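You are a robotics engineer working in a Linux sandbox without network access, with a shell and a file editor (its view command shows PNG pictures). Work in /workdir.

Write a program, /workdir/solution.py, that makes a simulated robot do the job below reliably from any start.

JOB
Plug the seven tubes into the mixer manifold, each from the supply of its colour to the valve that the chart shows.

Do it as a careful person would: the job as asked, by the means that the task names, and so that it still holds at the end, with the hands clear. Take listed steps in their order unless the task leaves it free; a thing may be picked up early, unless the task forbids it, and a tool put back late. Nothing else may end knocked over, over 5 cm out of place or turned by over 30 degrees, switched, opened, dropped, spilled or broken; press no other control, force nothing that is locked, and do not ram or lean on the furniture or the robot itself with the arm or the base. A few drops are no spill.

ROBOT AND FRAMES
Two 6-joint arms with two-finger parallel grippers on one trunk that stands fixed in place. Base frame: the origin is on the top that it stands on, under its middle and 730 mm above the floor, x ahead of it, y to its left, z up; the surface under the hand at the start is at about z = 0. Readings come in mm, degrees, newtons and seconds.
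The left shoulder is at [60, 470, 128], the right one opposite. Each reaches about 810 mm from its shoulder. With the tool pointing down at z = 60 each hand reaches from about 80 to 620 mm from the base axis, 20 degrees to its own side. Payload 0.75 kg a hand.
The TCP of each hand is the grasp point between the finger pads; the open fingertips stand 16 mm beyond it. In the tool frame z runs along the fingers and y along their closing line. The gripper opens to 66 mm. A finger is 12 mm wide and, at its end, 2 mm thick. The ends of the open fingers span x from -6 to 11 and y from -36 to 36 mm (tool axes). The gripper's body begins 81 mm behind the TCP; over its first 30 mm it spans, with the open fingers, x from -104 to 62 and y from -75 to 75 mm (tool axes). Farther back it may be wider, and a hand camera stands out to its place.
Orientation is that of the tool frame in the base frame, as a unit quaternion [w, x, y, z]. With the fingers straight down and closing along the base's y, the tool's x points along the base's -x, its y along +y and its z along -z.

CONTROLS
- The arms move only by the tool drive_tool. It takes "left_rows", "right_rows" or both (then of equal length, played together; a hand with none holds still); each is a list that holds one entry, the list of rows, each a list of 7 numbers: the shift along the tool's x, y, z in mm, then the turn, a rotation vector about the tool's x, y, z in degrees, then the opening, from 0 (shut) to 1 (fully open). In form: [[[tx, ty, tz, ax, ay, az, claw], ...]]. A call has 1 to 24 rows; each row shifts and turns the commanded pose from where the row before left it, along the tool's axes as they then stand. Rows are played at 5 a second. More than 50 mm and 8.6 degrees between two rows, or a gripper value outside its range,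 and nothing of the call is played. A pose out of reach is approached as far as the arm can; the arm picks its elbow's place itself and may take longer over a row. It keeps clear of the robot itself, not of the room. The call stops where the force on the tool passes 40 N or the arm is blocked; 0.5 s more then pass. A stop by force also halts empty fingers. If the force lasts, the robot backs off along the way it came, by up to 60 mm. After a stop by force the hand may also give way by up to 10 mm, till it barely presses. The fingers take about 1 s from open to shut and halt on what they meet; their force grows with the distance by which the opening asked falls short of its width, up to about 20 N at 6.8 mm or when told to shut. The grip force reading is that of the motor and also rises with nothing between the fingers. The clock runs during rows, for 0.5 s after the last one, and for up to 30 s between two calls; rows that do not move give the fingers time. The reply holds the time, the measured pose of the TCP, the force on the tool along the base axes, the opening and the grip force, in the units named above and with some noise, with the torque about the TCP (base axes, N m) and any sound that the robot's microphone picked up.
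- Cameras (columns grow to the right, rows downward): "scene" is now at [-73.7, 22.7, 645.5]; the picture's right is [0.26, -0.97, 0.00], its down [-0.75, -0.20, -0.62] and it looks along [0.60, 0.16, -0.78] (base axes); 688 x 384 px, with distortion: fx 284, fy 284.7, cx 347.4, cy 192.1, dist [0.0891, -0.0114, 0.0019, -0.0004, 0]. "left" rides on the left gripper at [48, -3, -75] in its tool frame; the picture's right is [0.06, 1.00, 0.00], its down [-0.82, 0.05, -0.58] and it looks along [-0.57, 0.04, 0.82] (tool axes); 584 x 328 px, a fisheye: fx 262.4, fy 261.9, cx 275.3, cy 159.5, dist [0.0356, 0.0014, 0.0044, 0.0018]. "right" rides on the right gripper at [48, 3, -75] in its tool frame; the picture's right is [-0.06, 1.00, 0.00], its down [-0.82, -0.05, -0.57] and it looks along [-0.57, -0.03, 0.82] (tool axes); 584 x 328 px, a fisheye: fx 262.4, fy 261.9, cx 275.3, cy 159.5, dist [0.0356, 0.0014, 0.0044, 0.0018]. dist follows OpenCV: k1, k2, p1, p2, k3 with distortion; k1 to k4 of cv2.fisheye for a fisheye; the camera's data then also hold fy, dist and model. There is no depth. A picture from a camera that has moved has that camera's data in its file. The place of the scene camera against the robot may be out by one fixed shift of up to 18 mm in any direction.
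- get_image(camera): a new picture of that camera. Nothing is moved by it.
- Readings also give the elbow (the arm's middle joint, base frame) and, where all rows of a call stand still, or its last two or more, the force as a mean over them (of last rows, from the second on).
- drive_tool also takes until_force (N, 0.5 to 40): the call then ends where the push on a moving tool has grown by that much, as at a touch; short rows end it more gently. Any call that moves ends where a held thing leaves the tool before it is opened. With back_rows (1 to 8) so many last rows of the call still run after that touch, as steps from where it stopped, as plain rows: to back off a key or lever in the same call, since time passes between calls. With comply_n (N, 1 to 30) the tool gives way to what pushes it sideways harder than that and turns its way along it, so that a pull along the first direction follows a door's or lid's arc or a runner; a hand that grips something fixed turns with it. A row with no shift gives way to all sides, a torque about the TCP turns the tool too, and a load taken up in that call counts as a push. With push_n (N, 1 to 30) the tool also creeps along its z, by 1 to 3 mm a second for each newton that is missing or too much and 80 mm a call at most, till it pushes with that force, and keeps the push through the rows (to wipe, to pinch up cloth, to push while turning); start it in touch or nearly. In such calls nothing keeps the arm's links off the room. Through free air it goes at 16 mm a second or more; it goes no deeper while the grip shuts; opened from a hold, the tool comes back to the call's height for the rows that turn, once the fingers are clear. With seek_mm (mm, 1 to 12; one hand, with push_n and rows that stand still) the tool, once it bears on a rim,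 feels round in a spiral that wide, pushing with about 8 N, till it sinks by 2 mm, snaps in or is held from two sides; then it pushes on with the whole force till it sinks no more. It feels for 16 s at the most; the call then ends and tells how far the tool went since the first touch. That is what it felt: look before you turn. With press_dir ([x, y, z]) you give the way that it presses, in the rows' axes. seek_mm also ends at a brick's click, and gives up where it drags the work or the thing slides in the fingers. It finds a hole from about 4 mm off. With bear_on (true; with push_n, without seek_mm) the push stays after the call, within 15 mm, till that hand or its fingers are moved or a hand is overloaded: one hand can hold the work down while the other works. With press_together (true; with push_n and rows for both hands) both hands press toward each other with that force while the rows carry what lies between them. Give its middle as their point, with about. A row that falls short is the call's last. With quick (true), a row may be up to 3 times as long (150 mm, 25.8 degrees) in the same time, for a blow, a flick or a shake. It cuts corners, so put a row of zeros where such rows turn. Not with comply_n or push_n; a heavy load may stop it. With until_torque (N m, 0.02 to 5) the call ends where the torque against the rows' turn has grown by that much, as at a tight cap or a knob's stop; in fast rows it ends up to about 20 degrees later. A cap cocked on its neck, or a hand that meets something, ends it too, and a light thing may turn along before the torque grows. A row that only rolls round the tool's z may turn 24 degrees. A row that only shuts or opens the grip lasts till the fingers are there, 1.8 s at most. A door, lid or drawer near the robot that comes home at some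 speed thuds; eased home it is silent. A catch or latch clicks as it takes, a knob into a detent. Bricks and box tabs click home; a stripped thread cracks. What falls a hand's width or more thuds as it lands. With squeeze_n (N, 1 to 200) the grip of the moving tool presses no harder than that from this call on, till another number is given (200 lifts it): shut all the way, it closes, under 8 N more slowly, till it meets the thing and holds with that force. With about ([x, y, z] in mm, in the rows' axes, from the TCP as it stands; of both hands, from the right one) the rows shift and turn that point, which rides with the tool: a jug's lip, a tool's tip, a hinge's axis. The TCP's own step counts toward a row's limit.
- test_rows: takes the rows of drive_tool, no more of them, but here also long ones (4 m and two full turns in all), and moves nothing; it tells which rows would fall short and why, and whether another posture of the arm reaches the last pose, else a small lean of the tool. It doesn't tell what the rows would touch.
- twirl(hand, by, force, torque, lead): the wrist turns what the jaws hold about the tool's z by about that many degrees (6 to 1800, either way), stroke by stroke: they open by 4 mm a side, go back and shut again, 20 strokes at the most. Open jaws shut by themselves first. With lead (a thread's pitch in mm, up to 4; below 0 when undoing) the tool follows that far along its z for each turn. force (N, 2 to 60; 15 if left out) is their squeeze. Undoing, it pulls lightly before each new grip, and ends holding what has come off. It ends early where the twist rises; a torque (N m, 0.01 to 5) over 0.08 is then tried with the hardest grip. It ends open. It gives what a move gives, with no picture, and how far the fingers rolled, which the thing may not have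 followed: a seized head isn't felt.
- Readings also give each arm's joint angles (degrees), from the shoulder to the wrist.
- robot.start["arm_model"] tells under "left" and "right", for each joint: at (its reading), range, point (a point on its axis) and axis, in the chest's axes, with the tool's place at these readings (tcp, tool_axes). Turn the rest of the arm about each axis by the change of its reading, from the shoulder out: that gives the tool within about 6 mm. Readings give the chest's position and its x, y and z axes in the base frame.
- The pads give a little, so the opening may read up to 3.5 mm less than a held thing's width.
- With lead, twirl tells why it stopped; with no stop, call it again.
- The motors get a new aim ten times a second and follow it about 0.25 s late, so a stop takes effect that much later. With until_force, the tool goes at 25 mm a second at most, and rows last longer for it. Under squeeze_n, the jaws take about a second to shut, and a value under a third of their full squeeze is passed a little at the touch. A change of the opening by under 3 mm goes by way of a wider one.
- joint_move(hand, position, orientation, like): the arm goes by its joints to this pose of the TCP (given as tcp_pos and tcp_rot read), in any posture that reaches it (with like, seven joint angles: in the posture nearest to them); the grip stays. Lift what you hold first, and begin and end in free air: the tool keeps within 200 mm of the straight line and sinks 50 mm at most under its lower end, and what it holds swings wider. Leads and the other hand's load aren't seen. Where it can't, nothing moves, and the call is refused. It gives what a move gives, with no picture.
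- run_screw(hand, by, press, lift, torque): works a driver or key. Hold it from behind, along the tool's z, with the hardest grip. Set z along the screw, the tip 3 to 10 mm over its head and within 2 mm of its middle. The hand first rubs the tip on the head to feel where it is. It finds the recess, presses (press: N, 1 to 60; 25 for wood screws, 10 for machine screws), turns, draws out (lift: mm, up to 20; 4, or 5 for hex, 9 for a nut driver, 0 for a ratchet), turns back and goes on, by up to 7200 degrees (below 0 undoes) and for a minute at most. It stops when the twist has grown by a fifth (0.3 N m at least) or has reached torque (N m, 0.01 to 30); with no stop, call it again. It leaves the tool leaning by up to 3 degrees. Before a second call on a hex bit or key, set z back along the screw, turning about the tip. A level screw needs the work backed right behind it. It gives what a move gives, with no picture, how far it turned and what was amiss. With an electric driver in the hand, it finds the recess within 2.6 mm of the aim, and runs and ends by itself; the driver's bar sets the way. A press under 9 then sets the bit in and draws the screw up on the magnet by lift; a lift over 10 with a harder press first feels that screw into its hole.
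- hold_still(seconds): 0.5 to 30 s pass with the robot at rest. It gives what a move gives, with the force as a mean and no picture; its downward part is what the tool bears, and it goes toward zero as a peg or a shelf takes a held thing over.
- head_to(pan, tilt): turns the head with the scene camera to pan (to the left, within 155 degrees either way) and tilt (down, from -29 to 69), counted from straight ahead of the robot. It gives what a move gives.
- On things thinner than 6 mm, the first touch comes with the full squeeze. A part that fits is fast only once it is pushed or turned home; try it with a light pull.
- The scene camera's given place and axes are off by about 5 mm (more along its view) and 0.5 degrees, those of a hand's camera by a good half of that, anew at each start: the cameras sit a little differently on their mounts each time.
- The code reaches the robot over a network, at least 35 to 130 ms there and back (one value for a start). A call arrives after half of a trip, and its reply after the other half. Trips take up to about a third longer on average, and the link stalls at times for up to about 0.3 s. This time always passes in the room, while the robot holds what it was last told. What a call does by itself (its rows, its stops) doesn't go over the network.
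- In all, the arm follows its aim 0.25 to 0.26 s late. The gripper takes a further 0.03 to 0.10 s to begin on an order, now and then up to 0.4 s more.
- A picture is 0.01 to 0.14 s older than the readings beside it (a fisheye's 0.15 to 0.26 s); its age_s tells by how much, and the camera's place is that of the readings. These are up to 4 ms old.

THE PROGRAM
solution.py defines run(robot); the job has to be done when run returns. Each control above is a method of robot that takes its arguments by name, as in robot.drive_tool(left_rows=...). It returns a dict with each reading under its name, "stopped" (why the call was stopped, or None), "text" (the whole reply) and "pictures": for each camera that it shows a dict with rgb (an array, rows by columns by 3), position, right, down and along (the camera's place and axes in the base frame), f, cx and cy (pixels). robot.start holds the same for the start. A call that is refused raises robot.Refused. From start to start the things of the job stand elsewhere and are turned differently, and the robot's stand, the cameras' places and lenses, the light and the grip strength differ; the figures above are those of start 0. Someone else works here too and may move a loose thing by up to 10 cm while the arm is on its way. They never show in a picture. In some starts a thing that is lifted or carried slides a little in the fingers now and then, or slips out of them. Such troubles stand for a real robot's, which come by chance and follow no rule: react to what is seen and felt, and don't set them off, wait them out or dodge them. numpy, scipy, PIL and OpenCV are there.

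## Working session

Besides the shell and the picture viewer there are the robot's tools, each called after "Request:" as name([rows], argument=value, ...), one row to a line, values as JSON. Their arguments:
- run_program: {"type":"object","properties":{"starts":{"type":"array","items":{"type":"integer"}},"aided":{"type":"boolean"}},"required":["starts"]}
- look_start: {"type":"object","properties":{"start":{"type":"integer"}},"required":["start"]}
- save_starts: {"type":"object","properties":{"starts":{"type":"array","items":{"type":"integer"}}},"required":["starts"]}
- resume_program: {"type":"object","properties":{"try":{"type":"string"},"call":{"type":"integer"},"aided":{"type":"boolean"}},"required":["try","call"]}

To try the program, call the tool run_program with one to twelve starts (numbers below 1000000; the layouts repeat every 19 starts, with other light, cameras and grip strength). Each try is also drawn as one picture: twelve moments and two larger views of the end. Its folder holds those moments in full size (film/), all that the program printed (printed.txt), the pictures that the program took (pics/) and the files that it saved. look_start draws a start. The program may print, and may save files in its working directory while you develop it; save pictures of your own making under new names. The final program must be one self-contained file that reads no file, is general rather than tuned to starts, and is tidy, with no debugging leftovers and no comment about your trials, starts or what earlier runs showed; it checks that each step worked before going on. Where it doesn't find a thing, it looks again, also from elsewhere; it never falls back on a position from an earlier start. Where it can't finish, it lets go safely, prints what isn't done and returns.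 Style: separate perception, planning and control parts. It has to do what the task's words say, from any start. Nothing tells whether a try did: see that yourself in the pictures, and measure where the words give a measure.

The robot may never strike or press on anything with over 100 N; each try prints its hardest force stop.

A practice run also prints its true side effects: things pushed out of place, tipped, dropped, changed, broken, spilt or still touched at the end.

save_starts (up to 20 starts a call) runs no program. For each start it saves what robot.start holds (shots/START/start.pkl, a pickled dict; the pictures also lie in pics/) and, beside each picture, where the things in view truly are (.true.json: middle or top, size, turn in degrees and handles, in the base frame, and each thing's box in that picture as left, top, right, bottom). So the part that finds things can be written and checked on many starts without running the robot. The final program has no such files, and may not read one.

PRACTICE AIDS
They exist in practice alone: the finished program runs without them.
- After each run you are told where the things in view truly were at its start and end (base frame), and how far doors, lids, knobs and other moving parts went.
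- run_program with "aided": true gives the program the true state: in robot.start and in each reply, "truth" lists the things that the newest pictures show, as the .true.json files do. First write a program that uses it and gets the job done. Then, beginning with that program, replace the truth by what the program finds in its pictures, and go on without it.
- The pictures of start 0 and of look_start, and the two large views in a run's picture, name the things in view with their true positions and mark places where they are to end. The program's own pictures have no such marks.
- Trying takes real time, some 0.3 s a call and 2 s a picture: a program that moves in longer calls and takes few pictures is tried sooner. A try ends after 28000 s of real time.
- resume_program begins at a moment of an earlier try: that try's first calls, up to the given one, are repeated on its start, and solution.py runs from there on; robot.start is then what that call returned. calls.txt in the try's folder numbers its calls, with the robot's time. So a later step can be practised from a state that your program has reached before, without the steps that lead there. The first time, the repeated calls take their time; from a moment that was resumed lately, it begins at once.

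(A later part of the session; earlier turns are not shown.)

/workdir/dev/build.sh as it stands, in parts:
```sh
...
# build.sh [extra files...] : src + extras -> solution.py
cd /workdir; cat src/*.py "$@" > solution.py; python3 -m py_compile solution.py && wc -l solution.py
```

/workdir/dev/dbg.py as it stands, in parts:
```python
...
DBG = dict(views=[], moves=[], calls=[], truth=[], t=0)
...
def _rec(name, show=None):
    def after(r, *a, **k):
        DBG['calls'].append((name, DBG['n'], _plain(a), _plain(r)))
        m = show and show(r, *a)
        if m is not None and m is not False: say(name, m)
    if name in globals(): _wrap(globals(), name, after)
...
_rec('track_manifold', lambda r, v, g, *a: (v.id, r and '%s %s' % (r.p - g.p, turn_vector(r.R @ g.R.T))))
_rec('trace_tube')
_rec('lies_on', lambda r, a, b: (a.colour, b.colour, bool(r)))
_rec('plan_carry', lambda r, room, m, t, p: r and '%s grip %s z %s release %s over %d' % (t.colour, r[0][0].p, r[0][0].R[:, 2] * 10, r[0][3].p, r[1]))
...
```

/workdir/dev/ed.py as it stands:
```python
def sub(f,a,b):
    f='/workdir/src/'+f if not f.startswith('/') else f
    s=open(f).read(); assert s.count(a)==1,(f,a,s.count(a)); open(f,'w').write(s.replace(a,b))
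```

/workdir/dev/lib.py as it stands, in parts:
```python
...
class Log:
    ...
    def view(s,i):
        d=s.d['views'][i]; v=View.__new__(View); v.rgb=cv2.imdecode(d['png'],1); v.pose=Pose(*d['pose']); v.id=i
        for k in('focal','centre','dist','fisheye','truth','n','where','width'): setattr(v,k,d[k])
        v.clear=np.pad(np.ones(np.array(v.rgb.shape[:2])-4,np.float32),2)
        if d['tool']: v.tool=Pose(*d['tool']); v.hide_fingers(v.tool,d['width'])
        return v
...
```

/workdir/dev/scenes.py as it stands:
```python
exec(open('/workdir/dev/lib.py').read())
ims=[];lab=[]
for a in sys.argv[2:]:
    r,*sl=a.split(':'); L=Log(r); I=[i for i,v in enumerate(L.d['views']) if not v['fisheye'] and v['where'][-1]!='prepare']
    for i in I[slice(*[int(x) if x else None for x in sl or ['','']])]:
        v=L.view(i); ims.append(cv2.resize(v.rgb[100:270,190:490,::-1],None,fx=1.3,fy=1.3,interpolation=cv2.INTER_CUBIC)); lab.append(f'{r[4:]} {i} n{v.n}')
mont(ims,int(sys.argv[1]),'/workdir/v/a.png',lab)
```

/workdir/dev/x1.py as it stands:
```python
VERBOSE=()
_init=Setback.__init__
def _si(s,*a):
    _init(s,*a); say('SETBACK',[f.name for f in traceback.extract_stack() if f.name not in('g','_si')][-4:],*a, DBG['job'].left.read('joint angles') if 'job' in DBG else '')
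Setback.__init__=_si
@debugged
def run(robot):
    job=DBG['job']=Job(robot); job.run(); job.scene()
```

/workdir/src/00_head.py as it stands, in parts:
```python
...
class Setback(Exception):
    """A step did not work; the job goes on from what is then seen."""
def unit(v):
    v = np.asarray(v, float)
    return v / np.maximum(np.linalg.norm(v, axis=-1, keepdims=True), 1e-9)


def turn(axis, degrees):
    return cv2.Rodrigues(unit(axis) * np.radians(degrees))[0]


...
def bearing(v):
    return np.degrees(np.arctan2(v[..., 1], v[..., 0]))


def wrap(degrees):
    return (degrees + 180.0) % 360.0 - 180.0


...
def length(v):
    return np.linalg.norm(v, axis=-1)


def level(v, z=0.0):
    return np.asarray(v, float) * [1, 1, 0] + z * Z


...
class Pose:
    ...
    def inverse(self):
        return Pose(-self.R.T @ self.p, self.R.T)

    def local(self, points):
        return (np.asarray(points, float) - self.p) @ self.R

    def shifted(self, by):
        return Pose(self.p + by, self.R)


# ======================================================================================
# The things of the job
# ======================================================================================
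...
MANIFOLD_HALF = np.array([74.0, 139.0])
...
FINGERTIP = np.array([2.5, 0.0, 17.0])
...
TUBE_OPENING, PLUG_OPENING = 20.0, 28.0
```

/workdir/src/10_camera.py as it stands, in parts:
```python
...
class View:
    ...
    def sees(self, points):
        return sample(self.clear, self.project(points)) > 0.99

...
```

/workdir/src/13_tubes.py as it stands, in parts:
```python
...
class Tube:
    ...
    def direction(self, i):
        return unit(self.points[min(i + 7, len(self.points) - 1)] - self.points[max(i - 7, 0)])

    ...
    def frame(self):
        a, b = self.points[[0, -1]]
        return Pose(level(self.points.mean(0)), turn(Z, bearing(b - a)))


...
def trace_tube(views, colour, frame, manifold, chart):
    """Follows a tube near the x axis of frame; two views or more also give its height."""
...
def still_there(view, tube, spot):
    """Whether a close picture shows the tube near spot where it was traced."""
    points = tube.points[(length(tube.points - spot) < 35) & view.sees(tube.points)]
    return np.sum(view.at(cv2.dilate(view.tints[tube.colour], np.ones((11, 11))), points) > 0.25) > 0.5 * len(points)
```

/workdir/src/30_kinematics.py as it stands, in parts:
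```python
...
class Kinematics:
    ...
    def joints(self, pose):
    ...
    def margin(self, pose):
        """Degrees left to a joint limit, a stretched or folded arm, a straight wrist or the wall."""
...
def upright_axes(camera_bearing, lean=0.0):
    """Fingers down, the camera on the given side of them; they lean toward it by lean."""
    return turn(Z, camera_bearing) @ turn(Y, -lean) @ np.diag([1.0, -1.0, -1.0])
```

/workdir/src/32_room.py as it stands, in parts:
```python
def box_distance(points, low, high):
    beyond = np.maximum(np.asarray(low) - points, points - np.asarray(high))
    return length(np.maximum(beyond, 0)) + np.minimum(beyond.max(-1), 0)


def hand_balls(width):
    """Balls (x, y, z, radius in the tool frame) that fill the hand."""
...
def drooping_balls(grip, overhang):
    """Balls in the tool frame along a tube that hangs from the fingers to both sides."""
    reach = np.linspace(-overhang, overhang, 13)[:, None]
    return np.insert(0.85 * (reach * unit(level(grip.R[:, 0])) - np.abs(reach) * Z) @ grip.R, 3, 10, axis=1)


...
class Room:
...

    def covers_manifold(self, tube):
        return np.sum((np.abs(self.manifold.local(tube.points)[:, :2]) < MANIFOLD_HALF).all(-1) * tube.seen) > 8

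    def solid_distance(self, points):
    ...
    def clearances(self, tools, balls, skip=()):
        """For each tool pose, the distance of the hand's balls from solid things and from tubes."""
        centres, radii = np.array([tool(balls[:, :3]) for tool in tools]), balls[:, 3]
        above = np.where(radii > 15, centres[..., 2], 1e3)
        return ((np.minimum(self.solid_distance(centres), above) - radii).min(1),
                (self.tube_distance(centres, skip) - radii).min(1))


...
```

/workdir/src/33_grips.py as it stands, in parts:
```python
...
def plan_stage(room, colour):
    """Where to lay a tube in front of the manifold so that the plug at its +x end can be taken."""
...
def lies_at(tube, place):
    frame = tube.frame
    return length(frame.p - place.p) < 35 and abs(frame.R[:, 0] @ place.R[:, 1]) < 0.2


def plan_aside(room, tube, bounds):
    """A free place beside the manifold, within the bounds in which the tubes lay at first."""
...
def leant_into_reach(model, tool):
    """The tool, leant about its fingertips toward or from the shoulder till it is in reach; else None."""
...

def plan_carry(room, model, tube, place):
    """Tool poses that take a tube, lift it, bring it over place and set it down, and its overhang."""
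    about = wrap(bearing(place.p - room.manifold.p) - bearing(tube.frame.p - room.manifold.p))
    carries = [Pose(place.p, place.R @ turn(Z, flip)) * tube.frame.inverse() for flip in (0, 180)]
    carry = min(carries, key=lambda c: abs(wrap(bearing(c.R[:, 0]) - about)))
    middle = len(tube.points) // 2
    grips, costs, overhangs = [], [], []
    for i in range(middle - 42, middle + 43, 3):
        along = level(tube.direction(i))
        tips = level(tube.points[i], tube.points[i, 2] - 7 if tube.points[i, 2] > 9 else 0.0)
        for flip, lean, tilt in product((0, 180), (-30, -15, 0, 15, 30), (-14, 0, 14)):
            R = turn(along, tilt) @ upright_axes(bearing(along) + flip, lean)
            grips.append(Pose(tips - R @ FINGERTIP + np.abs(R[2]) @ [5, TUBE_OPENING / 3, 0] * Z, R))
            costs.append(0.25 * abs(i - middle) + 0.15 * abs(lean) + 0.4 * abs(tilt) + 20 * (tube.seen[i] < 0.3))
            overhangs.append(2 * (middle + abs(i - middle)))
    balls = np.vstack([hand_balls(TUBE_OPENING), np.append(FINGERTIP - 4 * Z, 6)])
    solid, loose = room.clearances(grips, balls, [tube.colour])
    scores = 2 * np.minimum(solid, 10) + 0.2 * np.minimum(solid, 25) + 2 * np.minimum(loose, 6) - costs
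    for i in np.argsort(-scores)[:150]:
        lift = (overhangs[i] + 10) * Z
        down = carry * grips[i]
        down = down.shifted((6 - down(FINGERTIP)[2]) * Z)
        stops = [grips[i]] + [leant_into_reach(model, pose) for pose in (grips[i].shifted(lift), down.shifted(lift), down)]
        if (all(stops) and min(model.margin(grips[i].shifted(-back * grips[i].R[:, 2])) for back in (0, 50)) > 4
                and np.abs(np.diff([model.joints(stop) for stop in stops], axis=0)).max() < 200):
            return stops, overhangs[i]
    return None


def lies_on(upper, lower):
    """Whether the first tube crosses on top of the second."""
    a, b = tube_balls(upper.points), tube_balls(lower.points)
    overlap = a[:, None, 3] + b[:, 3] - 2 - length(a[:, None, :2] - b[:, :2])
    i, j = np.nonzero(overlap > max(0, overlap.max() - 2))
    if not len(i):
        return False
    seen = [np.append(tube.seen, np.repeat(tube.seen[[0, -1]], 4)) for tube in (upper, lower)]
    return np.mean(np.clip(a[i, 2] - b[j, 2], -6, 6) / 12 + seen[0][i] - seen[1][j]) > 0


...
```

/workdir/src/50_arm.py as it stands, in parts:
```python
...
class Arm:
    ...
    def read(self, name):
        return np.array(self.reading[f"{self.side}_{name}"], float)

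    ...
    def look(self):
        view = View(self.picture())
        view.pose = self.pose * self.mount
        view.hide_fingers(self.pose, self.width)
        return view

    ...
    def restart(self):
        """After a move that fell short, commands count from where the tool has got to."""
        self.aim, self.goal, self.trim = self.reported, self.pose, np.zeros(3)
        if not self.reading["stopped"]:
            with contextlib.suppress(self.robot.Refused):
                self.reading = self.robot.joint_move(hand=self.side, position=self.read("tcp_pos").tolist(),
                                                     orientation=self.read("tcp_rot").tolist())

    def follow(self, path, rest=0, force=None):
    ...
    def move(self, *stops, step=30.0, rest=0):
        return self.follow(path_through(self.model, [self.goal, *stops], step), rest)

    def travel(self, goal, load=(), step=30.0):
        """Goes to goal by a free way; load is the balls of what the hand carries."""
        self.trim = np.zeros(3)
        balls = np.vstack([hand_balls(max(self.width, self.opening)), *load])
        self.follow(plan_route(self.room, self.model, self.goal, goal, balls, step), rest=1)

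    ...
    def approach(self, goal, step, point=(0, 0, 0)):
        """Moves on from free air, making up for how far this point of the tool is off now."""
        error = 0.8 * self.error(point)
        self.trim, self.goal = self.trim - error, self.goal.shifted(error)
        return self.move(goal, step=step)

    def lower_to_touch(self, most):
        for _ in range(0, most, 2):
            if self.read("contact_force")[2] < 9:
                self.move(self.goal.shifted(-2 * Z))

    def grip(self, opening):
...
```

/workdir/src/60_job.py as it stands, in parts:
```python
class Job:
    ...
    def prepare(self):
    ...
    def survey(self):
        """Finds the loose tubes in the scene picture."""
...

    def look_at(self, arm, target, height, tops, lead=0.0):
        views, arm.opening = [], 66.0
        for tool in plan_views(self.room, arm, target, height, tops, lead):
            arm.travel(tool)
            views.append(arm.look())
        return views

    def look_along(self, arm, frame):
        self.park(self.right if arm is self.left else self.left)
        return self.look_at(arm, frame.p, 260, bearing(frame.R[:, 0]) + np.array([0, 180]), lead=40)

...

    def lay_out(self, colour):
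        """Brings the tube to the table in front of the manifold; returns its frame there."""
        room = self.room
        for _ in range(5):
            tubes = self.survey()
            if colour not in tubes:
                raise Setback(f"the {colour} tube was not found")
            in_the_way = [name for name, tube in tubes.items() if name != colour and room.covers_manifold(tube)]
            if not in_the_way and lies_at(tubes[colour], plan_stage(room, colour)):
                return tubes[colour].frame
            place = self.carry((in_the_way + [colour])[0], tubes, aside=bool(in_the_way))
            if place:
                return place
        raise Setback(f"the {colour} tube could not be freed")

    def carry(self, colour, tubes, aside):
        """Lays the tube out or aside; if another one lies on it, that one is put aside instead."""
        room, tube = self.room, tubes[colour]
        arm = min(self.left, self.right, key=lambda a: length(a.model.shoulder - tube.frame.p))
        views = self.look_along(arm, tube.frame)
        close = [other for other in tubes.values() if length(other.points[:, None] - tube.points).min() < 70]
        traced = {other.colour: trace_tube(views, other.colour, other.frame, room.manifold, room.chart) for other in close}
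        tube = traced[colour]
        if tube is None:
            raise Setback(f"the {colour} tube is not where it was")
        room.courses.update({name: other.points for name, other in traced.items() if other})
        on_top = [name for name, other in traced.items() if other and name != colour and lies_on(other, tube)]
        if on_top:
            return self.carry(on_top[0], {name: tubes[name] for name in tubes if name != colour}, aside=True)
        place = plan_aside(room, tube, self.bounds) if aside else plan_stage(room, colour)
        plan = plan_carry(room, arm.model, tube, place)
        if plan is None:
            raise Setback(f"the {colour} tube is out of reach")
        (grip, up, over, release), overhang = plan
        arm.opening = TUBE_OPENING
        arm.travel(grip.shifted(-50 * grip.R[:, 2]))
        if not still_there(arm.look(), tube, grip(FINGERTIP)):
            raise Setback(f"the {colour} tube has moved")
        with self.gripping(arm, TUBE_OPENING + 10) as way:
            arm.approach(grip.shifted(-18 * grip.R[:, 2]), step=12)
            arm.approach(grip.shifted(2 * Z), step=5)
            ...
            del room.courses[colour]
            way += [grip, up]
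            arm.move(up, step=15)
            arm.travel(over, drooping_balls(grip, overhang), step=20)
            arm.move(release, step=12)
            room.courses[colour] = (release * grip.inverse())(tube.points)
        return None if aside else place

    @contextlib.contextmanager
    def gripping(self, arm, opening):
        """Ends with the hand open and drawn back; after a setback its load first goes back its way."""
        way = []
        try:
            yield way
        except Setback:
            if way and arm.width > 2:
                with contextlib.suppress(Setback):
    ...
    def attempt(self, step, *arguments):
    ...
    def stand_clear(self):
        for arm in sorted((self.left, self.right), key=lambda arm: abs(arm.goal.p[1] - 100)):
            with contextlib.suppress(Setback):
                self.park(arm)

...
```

```bash
cd /workdir; python3 - <<'E'
exec(open('/workdir/dev/ed.py').read())
s=open('src/33_grips.py').read()
i,j=s.index('def plan_carry('),s.index('def lies_on(')
s=s[:i]+'''def tube_grips(room, tube):
    """Tool poses that take a lying tube, the best first, each with the index of its point."""
    middle = len(tube.points) // 2
    grips, costs = [], []
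    for i in range(middle - 51, middle + 52, 3):
        along = level(tube.direction(i))
        tips = level(tube.points[i], tube.points[i, 2] - 7 if tube.points[i, 2] > 9 else 0.0)
        for flip, lean, tilt in product((0, 180), (-30, -15, 0, 15, 30), (-14, 0, 14)):
            R = turn(along, tilt) @ upright_axes(bearing(along) + flip, lean)
            grips.append((Pose(tips - R @ FINGERTIP + np.abs(R[2]) @ [5, TUBE_OPENING / 3, 0] * Z, R), i))
            costs.append(0.25 * abs(i - middle) + 0.15 * abs(lean) + 0.4 * abs(tilt) + 20 * (tube.seen[i] < 0.3))
    balls = np.vstack([hand_balls(TUBE_OPENING), np.append(FINGERTIP - 4 * Z, 6)])
    solid, loose = room.clearances([grip for grip, _ in grips], balls, [tube.colour])
    scores = 2 * np.minimum(solid, 10) + 0.2 * np.minimum(solid, 25) + 2 * np.minimum(loose, 6) - costs
    return [grips[k] for k in np.argsort(-scores)[:200] if solid[k] > -2]


def can_approach(model, grip):
    return min(model.margin(grip.backed(distance)) for distance in (0, 50)) > 4


def plan_carry(room, model, tube, place):
    """Tool poses that take a tube, lift it, bring it over place and set it down, and its overhang."""
    about = wrap(bearing(place.p - room.manifold.p) - bearing(tube.frame.p - room.manifold.p))
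    carries = [Pose(place.p, place.R @ turn(Z, flip)) * tube.frame.inverse() for flip in (0, 180)]
    carry = min(carries, key=lambda c: abs(wrap(bearing(c.R[:, 0]) - about)))
    for grip, i in tube_grips(room, tube):
        overhang = 2 * max(i, len(tube.points) - i)
        lift = (overhang + 10) * Z
        down = carry * grip
        down = down.shifted((6 - down(FINGERTIP)[2]) * Z)
        stops = [grip] + [leant_into_reach(model, pose) for pose in (grip.shifted(lift), down.shifted(lift), down)]
        if (all(stops) and can_approach(model, grip)
                and np.abs(np.diff([model.joints(stop) for stop in stops], axis=0)).max() < 200):
            return stops, overhang
    raise Setback(f"the {tube.colour} tube is out of reach")


def plan_pull(room, model, tube):
    """For a pinned tube: where to press the manifold, a grip, and a path that draws the tube out.

    The gripped end is swung round till it points away from the manifold, so that the other plug
    can slide along its side.
    """
    under = room.pinned_points(tube)
    away = unit(level(under.mean(0) - room.manifold.p))
    far_side = np.clip(-150 * away @ room.manifold.R[:, :2], 12 - MANIFOLD_HALF, MANIFOLD_HALF - 12)
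    press = Pose(room.manifold(np.append(far_side, 0)), upright_axes(180)) * Pose(-FINGERTIP, np.eye(3))
    for grip, i in tube_grips(room, tube):
        pivot = level(under[length(under - grip.p).argmax()])
        swing = wrap(bearing(away) - bearing(tube.points[i] - pivot))
        path = [Pose(pivot + 18 * Z, turn(Z, angle)) * grip.shifted(-pivot) for angle in np.linspace(0, swing, 16)]
        path += [path[-1].shifted(far * away) for far in np.arange(10, 70 - room.footprint_distance(under).min(), 8)]
        path = [leant_into_reach(model, pose) for pose in path]
        if (all(path) and can_approach(model, grip) and room.clearances(path, hand_balls(6))[0].min() > -2
                and np.abs(np.diff([model.joints(pose) for pose in path], axis=0)).max() < 90):
            return press, grip, path
    raise Setback(f"the {tube.colour} tube cannot be drawn from under the manifold")


'''+s[j:]
open('src/33_grips.py','w').write(s)
sub('00_head.py','''        return Pose(self.p + by, self.R)
''','''        return Pose(self.p + by, self.R)

    def backed(self, distance):
        return self.shifted(-distance * self.R[:, 2])
''')
sub('32_room.py','''    def covers_manifold(self, tube):
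        return np.sum((np.abs(self.manifold.local(tube.points)[:, :2]) < MANIFOLD_HALF).all(-1) * tube.seen) > 8
''','''    def footprint_distance(self, points):
        return box_distance(self.manifold.local(points)[:, :2], -MANIFOLD_HALF, MANIFOLD_HALF)

    def covers_manifold(self, tube):
        return np.sum((self.footprint_distance(tube.points) < 0) * tube.seen) > 8

    def pinned_points(self, tube):
        return tube.points[(self.footprint_distance(tube.points) < 2.5) & (tube.points[:, 2] < 12)]
''')
sub('50_arm.py','''        if not self.reading["stopped"]:
            with contextlib.suppress(self.robot.Refused):
                self.reading = self.robot.joint_move(hand=self.side, position=self.read("tcp_pos").tolist(),
                                                     orientation=self.read("tcp_rot").tolist())
''','''        place, axes, joints = (self.read(name).tolist() for name in ("tcp_pos", "tcp_rot", "joint angles"))
        with contextlib.suppress(self.robot.Refused):
            self.reading = self.robot.joint_move(hand=self.side, position=place, orientation=axes, like=joints)
''')
sub('50_arm.py','''        for _ in range(0, most, 2):
            if self.read("contact_force")[2] < 9:
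                self.move(self.goal.shifted(-2 * Z))
''','''        for _ in range(most):
            if self.read("contact_force")[2] < 5:
                self.move(self.goal.shifted(-Z))

    def haul(self, path):
        """Follows a level path against a load, pulling no harder than about 30 N."""
        for pose in path:
            lag, load = level(pose.p - self.pose.p), level(self.read("contact_force"))
            self.follow([pose.shifted(-max(length(lag) - 20, 0) * unit(lag))], force=-min(length(load), 26) * unit(load))
''')
s=open('src/60_job.py').read()
i,j=s.index('    def lay_out('),s.index('    @contextlib.contextmanager')
s=s[:i]+'''    def lay_out(self, colour):
        """Brings the tube to the table in front of the manifold; returns its frame there."""
        room, cleared = self.room, []
        for _ in range(8):
            tubes = self.survey()
            if colour not in tubes:
                raise Setback(f"the {colour} tube was not found")
            in_the_way = [name for name, tube in tubes.items() if name != colour and room.covers_manifold(tube)]
            in_the_way += [name for name, tube in tubes.items() if len(room.pinned_points(tube)) and name not in cleared]
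            if in_the_way:
                cleared.append(in_the_way[0])
                self.shift(in_the_way[0], tubes, aside=True)
            elif lies_at(tubes[colour], plan_stage(room, colour)):
                return tubes[colour].frame
            elif place := self.shift(colour, tubes, aside=False):
                return place
        raise Setback(f"the {colour} tube could not be freed")

    def shift(self, colour, tubes, aside):
        """Lays the tube out, and returns that place, or aside; a tube that is not free is only freed."""
        room, tube = self.room, tubes[colour]
        arm = self.nearer_arm(tube.frame.p)
        views = self.look_along(arm, tube.frame)
        close = [other for other in tubes.values() if length(other.points[:, None] - tube.points).min() < 70]
        traced = {other.colour: trace_tube(views, other.colour, other.frame, room.manifold, room.chart) for other in close}
        tube = traced[colour]
        if tube is None:
            raise Setback(f"the {colour} tube is not where it was")
        room.courses.update({name: other.points for name, other in traced.items() if other})
        on_top = [name for name, other in traced.items() if other and name != colour and lies_on(other, tube)]
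        if on_top:
            self.shift(on_top[0], {name: tubes[name] for name in tubes if name != colour}, aside=True)
        elif len(room.pinned_points(tube)):
            self.pull_free(tube)
        elif aside:
            self.carry(arm, tube, plan_aside(room, tube, self.bounds))
        else:
            return self.carry(arm, tube, plan_stage(room, colour))
        return None

    def carry(self, arm, tube, place):
        (grip, up, over, release), overhang = plan_carry(self.room, arm.model, tube, place)
        with self.gripping(arm, TUBE_OPENING + 10) as way:
            self.take_tube(arm, tube, grip)
            way += [grip, up]
            arm.move(up, step=15)
            arm.travel(over, drooping_balls(grip, overhang), step=20)
            arm.move(release, step=12)
            if arm.width < 2:
                raise Setback(f"the {tube.colour} tube slipped out of the fingers")
            self.room.courses[tube.colour] = (release * grip.inverse())(tube.points)
        return place

    def pull_free(self, tube):
        """One hand holds the manifold down while the other draws the tube out from under it."""
        room = self.room
        on_the_left = room.manifold.local(room.pinned_points(tube))[:, 1].mean() > 0
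        puller, holder = (self.left, self.right) if on_the_left else (self.right, self.left)
        press, grip, path = plan_pull(room, puller.model, tube)
        self.stand_clear()
        holder.opening = 0.0
        holder.travel(press.backed(30))
        with self.gripping(holder, 0.0):
            holder.approach(press, step=5)
            holder.follow([press], force=-18 * Z)
            with self.gripping(puller, TUBE_OPENING + 10):
                self.take_tube(puller, tube, grip)
                puller.haul(path)
                puller.move(puller.pose)

    def take_tube(self, arm, tube, grip):
        arm.opening = TUBE_OPENING
        arm.travel(grip.backed(50))
        if not still_there(arm.look(), tube, grip(FINGERTIP)):
            raise Setback(f"the {tube.colour} tube has moved")
        arm.approach(grip.backed(18), step=12)
        arm.approach(grip.shifted(1.5 * Z), step=5)
        arm.lower_to_touch(4)
        if not 2 < arm.grip(1.0) < 9:
            raise Setback(f"the fingers missed the {tube.colour} tube")
        del self.room.courses[tube.colour]

'''+s[j:]
s=s.replace('''    def look_at(self''','''    def nearer_arm(self, point):
        return min(self.left, self.right, key=lambda arm: length(arm.model.shoulder - point))

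    def look_at(self''')
open('src/60_job.py','w').write(s)
import re,glob
for f in glob.glob('src/*.py'):
    s=open(f).read(); t=re.sub(r'([\w.]+)\.shifted\(-(\w+) \* \1\.R\[:, 2\]\)',r'\1.backed(\2)',s) if '00_' not in f else s; open(f,'w').write(t)
sub('13_tubes.py','(length(tube.points - spot) < 35) & view.sees(tube.points)]','(length(tube.points - spot) < 35) & view.sees(tube.points) & (tube.seen > 0.1)]')
sub('/workdir/dev/dbg.py',"_rec('trace_tube')","_rec('trace_tube')\n_rec('plan_pull', lambda r, room, m, t: '%s press %s grip %s z %s end %s' % (t.colour, r[0].p, r[1].p, r[1].R[:, 2] * 10, r[2][-1].p))")
E
grep -n 'R\[:, 2\])' src/*.py | cut -c1-150; python3 --version; cat > dev/x4.py <<'E'
exec(open('/dev/null').read())
E
cat > dev/x4.py <<'E'
VERBOSE=('pull_free',)
@debugged
def run(robot):
    job=DBG['job']=Job(robot); job.prepare(); job.attempt(job.lay_out,'red'); job.survey()
E
bash dev/build.sh dev/dbg.py dev/x1.py dev/x4.py; mv dev/mock2.py dev/mock2_.py; python3 dev/mock.py 14 0 | cut -c1-200
```

```text
src/00_head.py:105:        return self.shifted(-distance * self.R[:, 2])
src/60_job.py:341:            if "snap" in arm.follow([tool_at(max(tip_height() - 3, -15), aside)], force=force * room.seat(socket).R[:, 2]):
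Python 3.13.15
1757 solution.py
   red Setback: the arm has no free way.
  FAIL red 196
  FAIL blue 170
  FAIL orange 189
  FAIL green 197
  FAIL yellow 185
  FAIL white 180
  FAIL brown 192
14 t 324 cpu 18 {'m': (2, 'park', ''), 'c': (54, 'calibrate', '')}
0 t 845 cpu 16 {'m': (0, 'park', 'bro'), 'c': (13, 'insert', 'ora')}
```

```bash
cd /workdir; sed -n '1,12p' dev/mock2_.py > dev/mock2.py; rm dev/mock2_.py; python3 dev/mock.py 14 | cut -c1-200 | head -9
```

```text
['shift', 'pull_free'] [ 190. -330.  300.] [ 47. -30. 104.  -0. 106.  47.] 20 -> [402.  58.  79.] [ 57.  65.  12.   0. 103.  57.] -14 (array([64., 30.]), array([332.13,  39.65]))
    -14 30.0 [402.  58.  79.] [402.  92.  64.]
    -14 30.0 [402.  58.  79.] [402.  92.  64.]
    -14 30.0 [402.  58.  79.] [402.  92.  64.]
    -14 30.0 [402.  58.  79.] [402.  92.  64.]
    -14 30.0 [402.  58.  79.] [402.  92.  64.]
    -14 30.0 [402.  58.  79.] [402.  92.  64.]
    -14 30.0 [402.  58.  79.] [402.  92.  64.]
   red Setback: the arm has no free way.
```

```bash
cd /workdir; python3 - <<'E'
exec(open('/workdir/dev/ed.py').read())
sub('33_grips.py','def plan_pull(room, model, tube):','def plan_pull(room, model, tube, holder):')
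sub('33_grips.py','''    press = Pose(room.manifold(np.append(far_side, 0)), upright_axes(180)) * Pose(-FINGERTIP, np.eye(3))
''','''    R = upright_axes(180)
    press = leant_into_reach(holder, Pose(room.manifold(np.append(far_side, 0)) - R @ FINGERTIP, R))
''')
sub('33_grips.py','if (all(path) and can_approach','if (press and all(path) and can_approach')
sub('60_job.py','plan_pull(room, puller.model, tube)','plan_pull(room, puller.model, tube, holder.model)')
sub('/workdir/dev/dbg.py',"lambda r, room, m, t: '%s press","lambda r, room, m, t, h: '%s press")
E
bash dev/build.sh dev/dbg.py dev/x1.py dev/x4.py; python3 dev/mock.py 14 8| cut -c1-200 | head -9
```

```text
1758 solution.py
   red Setback: the red tube could not be freed.
  FAIL red 196
   blue Setback: the blue tube could not be freed.
  FAIL blue 170
   orange Setback: the orange tube could not be freed.
  FAIL orange 189
   green Setback: the green tube could not be freed.
  FAIL green 197
   yellow Setback: the yellow tube could not be freed.
```

Request:
run_program(starts=[8,14], aided=true)

```text
start 8: the program ran to its end; ended at 187 s after 117 calls; force stops 0; side effects: none; picture: runs/021_start8/film.png
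truly, at the start (base frame, mm): brown tube middle [220.0, 338.0, 6.0]; brown plug middle [109.0, 288.0, 7.0], turned 114.0 degrees; brown plug middle [331.0, 388.0, 8.0], turned 115.0 degrees; white tube middle [267.0, -118.0, 6.0]; white plug middle [160.0, -176.0, 7.0], turned 118.0 degrees; white plug middle [374.0, -58.0, 8.0], turned 120.0 degrees; yellow tube middle [409.0, 530.0, 5.0]; yellow plug middle [287.0, 522.0, 7.0], turned 94.0 degrees; yellow plug middle [531.0, 538.0, 7.0], turned 94.0 degrees; green tube middle [329.0, 115.0, 6.0]; green plug middle [207.0, 115.0, 21.0], turned 89.0 degrees; green plug middle [453.0, 115.0, 18.0], turned 94.0 degrees; orange tube middle [315.0, 374.0, 5.0]; orange plug middle [193.0, 379.0, 7.0], turned 88.0 degrees; orange plug middle [437.0, 369.0, 7.0], turned 88.0 degrees; blue tube middle [331.0, -79.0, 5.0]
truly, at the end (base frame, mm): brown tube middle [220.0, 338.0, 6.0]; brown plug middle [109.0, 288.0, 7.0], turned 114.0 degrees; brown plug middle [331.0, 388.0, 8.0], turned 115.0 degrees; white tube middle [265.0, -116.0, 6.0]; white plug middle [156.0, -170.0, 7.0], turned 118.0 degrees; white plug middle [375.0, -63.0, 8.0], turned 117.0 degrees; yellow tube middle [409.0, 530.0, 5.0]; yellow plug middle [287.0, 522.0, 7.0], turned 94.0 degrees; yellow plug middle [531.0, 538.0, 7.0], turned 94.0 degrees; green tube middle [320.0, -19.0, 7.0]; green plug middle [303.0, -138.0, 19.0], turned 170.0 degrees; green plug middle [379.0, 60.0, 9.0], turned 91.0 degrees; orange tube middle [315.0, 374.0, 5.0]; orange plug middle [193.0, 379.0, 7.0], turned 88.0 degrees; orange plug middle [437.0, 369.0, 7.0], turned 88.0 degrees; blue tube middle [330.0, -80.0, 5.0]

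start 14: the program ran to its end; ended at 337 s after 210 calls; force stops 0; side effects: none; picture: runs/021_start14/film.png
truly, at the start (base frame, mm): brown tube middle [288.0, 309.0, 30.0]; brown plug middle [224.0, 210.0, 11.0], turned 138.0 degrees; brown plug middle [355.0, 407.0, 11.0], turned 152.0 degrees; white tube middle [405.0, -131.0, 5.0]; white plug middle [284.0, -126.0, 7.0], turned 87.0 degrees; white plug middle [527.0, -137.0, 7.0], turned 87.0 degrees; yellow tube middle [307.0, 474.0, 5.0]; yellow plug middle [192.0, 433.0, 7.0], turned 110.0 degrees; yellow plug middle [422.0, 516.0, 7.0], turned 110.0 degrees; green tube middle [375.0, 18.0, 24.0]; green plug middle [266.0, 69.0, 43.0], turned 67.0 degrees; green plug middle [486.0, -30.0, 9.0], turned 69.0 degrees; orange tube middle [382.0, 397.0, 5.0]; orange plug middle [261.0, 406.0, 8.0], turned 84.0 degrees; orange plug middle [504.0, 390.0, 7.0], turned 88.0 degrees; blue tube middle [362.0, 10.0, 4.0]
truly, at the end (base frame, mm): brown tube middle [295.0, 356.0, 7.0]; brown plug middle [186.0, 299.0, 8.0], turned -61.0 degrees; brown plug middle [404.0, 409.0, 8.0], turned -65.0 degrees; white tube middle [472.0, -220.0, 5.0]; white plug middle [350.0, -221.0, 7.0], turned 89.0 degrees; white plug middle [594.0, -210.0, 7.0], turned 97.0 degrees; yellow tube middle [307.0, 474.0, 5.0]; yellow plug middle [192.0, 433.0, 7.0], turned 110.0 degrees; yellow plug middle [422.0, 516.0, 7.0], turned 110.0 degrees; green tube middle [509.0, -108.0, 6.0]; green plug middle [505.0, -229.0, 14.0], turned 173.0 degrees; green plug middle [515.0, 14.0, 7.0], turned 179.0 degrees; orange tube middle [363.0, 533.0, 9.0]; orange plug middle [241.0, 535.0, 7.0], turned -91.0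 degrees; orange plug middle [485.0, 532.0, 8.0], turned -91.0 degrees; blue tube middle [458.0, -78.0, 5.0]
```

```bash
cd /workdir; for s in 8 14; do grep -v -e track_ -e 'cal ' -e False runs/021_start$s/printed.txt | tr -s ' ' | sed 's/\.[0-9]*//g' | cut -c1-170 | awk 'NR%2==0 || !/ err /' | head -50; done; python3 dev/scenes.py 5 021_start8 021_start14
```

```text
[40 79] plan_pull green press [352 321 48] grip [240 117 21] z [ 5 0 -8] end [ 403 -186 39]
[41 84] l [280 480 330] err [-1 -2 1] F [ 1 -0 1] w 66
[43 89] l [352 321 48] err [ 1 -0 0] F [0 0 2] w 0
[45 94] r [215 115 65] err [-2 -1 -5] F [-1 -8 0] w 20
[48 97] r [240 117 23] err [-1 0 -1] F [-1 -7 1 ] w 20
[50 99] r [240 117 22] err [-1 -0 -3] F [-1 -4 2] w 5
[52 100] r [241 99 39] err [ -2 8 -14] F [ 5 17 -8] w 5
[54 102] r [248 64 39] err [ -1 -6 -16] F [ 8 27 -10] w 5
[56 104] r [262 31 39] err [ -8 -8 -11] F [ 6 28 -8 ] w 5
[58 106] r [283 2 39] err [ 1 -8 -7] F [ 1 3 -1] w 4
[60 107] r [309 -21 39] err [-2 -3 -2] F [ 2 7 -4 ] w 4
[62 109] r [339 -40 39] err [-5 -4 -3] F [-1 2 -1] w 4
[64 111] r [368 -50 39] err [-7 4 3] F [-3 1 -1] w 4
[66 113] r [393 -53 39] err [-5 4 3] F [-5 2 -1] w 4
[68 114] r [403 -69 39] err [-13 10 0] F [ 2 14 -4] w 4
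[70 116] r [395 -79 39] err [-16 3 -3 ] F [ 3 18 -4 ] w 4
[72 117] r [393 -96 39] err [-20 8 -1 ] F [ 5 26 -6] w 4
[74 119] r [ 381 -104 39] err [-19 7 -0] F [ 5 30 -4] w 4
[76 121] r [ 372 -113 39] err [-19 10 0] F [ 5 33 -5] w 4
[78 122] r [ 364 -118 39] err [-21 10 0] F [ 5 33 -6] w 4
[80 124] r [ 351 -123 39] err [-20 12 2] F [ 6 38 -7] w 4
[82 126] r [ 340 -126 39] err [-20 12 3] F [ 6 39 -7] w 4
[84 128] r [ 320 -114 43 ] err [-8 3 3 ] F [0 2 1] w 29
[86 131] l [352 321 48] err [ -2 -10 -0] F [ 1 -7 21] w 0
[102 160] plan_carry red grip [318 470 17 ] z [ 0 0 -10] release [170 144 23 ] over 120
[117 187] real 164
 
[40 78] lies_on ('red', 'brown', True)
[44 83] lies_on ('orange', 'red', True)
[48 87] plan_carry orange grip [389 394 17 ] z [ 0 0 -10] release [393 470 23 ] over 120
[67 119] plan_carry green grip [399 6 27] z [ 0 0 -10] release [411 -3 22] over 150
[87 153] plan_pull blue press [291 312 48] grip [349 -2 17 ] z [ 0 0 -10] end [477 -88 35 ]
[88 158] l [280 480 330] err [-3 0 1] F [3 1 2] w 66
[90 163] l [291 312 48] err [ 1 0 -0] F [ 0 -0 1] w 0
[92 168] r [349 -2 67 ] err [-0 -2 -1] F [-4 -6 -0] w 19
[95 170] r [349 -2 18] err [-0 -0 -1] F [0 0 2] w 19
[97 172] r [349 -2 16] err [ 0 -0 -0] F [1 1 1] w 19
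[99 174] r [349 -2 15] err [-3 2 0] F [0 1 6] w 4
[101 176] r [354 -8 35 ] err [ 1 -0 -7] F [ 9 11 -3] w 4
[103 177] r [364 -19 35 ] err [ -4 -6 -10] F [ 7 12 -2] w 4
[105 179] r [377 -27 35 ] err [-5 -4 -5 ] F [-2 0 -1] w 4
[107 181] r [391 -33 35 ] err [4 1 3] F [-5 -7 -0] w 4
[109 182] r [405 -36 35 ] err [0 5 3] F [-4 -6 0] w 4
[111 184] r [420 -36 35 ] err [-0 7 3] F [-6 -6 -0] w 4
[113 185] r [435 -34 35 ] err [-2 9 3] F [-7 -5 -1] w 4
[115 187] r [447 -31 34] err [-1 10 -1] F [ 3 9 -1] w 4
[117 189] r [452 -42 35 ] err [-19 9 -5] F [-9 4 -2] w 4
[119 190] r [451 -45 35 ] err [ 23 -34 -7] F [-2 -4 -0] w 4
[121 192] r [471 -74 35 ] err [-2 -6 -8] F [ 6 5 -1] w 4
[123 194] r [477 -88 35 ] err [-2 -6 -7] F [ 6 6 -1] w 4
[125 197] r [475 -95 27] err [ 1 -0 -0] F [-2 -1 -0] w 29
[127 199] l [291 312 48] err [ 1 -0 -0] F [ 2 -2 24] w 0
[143 228] lies_on ('brown', 'red', True)
[143 228] lies_on ('orange', 'red', True)
[147 234] lies_on ('orange', 'brown', True)
[151 238] plan_carry orange grip [394 468 21 ] z [ 0 0 -10] release [363 550 23 ] over 120
[171 266] lies_on ('brown', 'red', True)
[175 271] plan_carry brown grip [282 358 17 ] z [ 0 0 -10] release [338 373 23 ] over 162
[195 307] plan_carry red grip [303 404 17 ] z [ 0 0 -10] release [189 118 23 ] over 120
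[210 337] real 278
 
```

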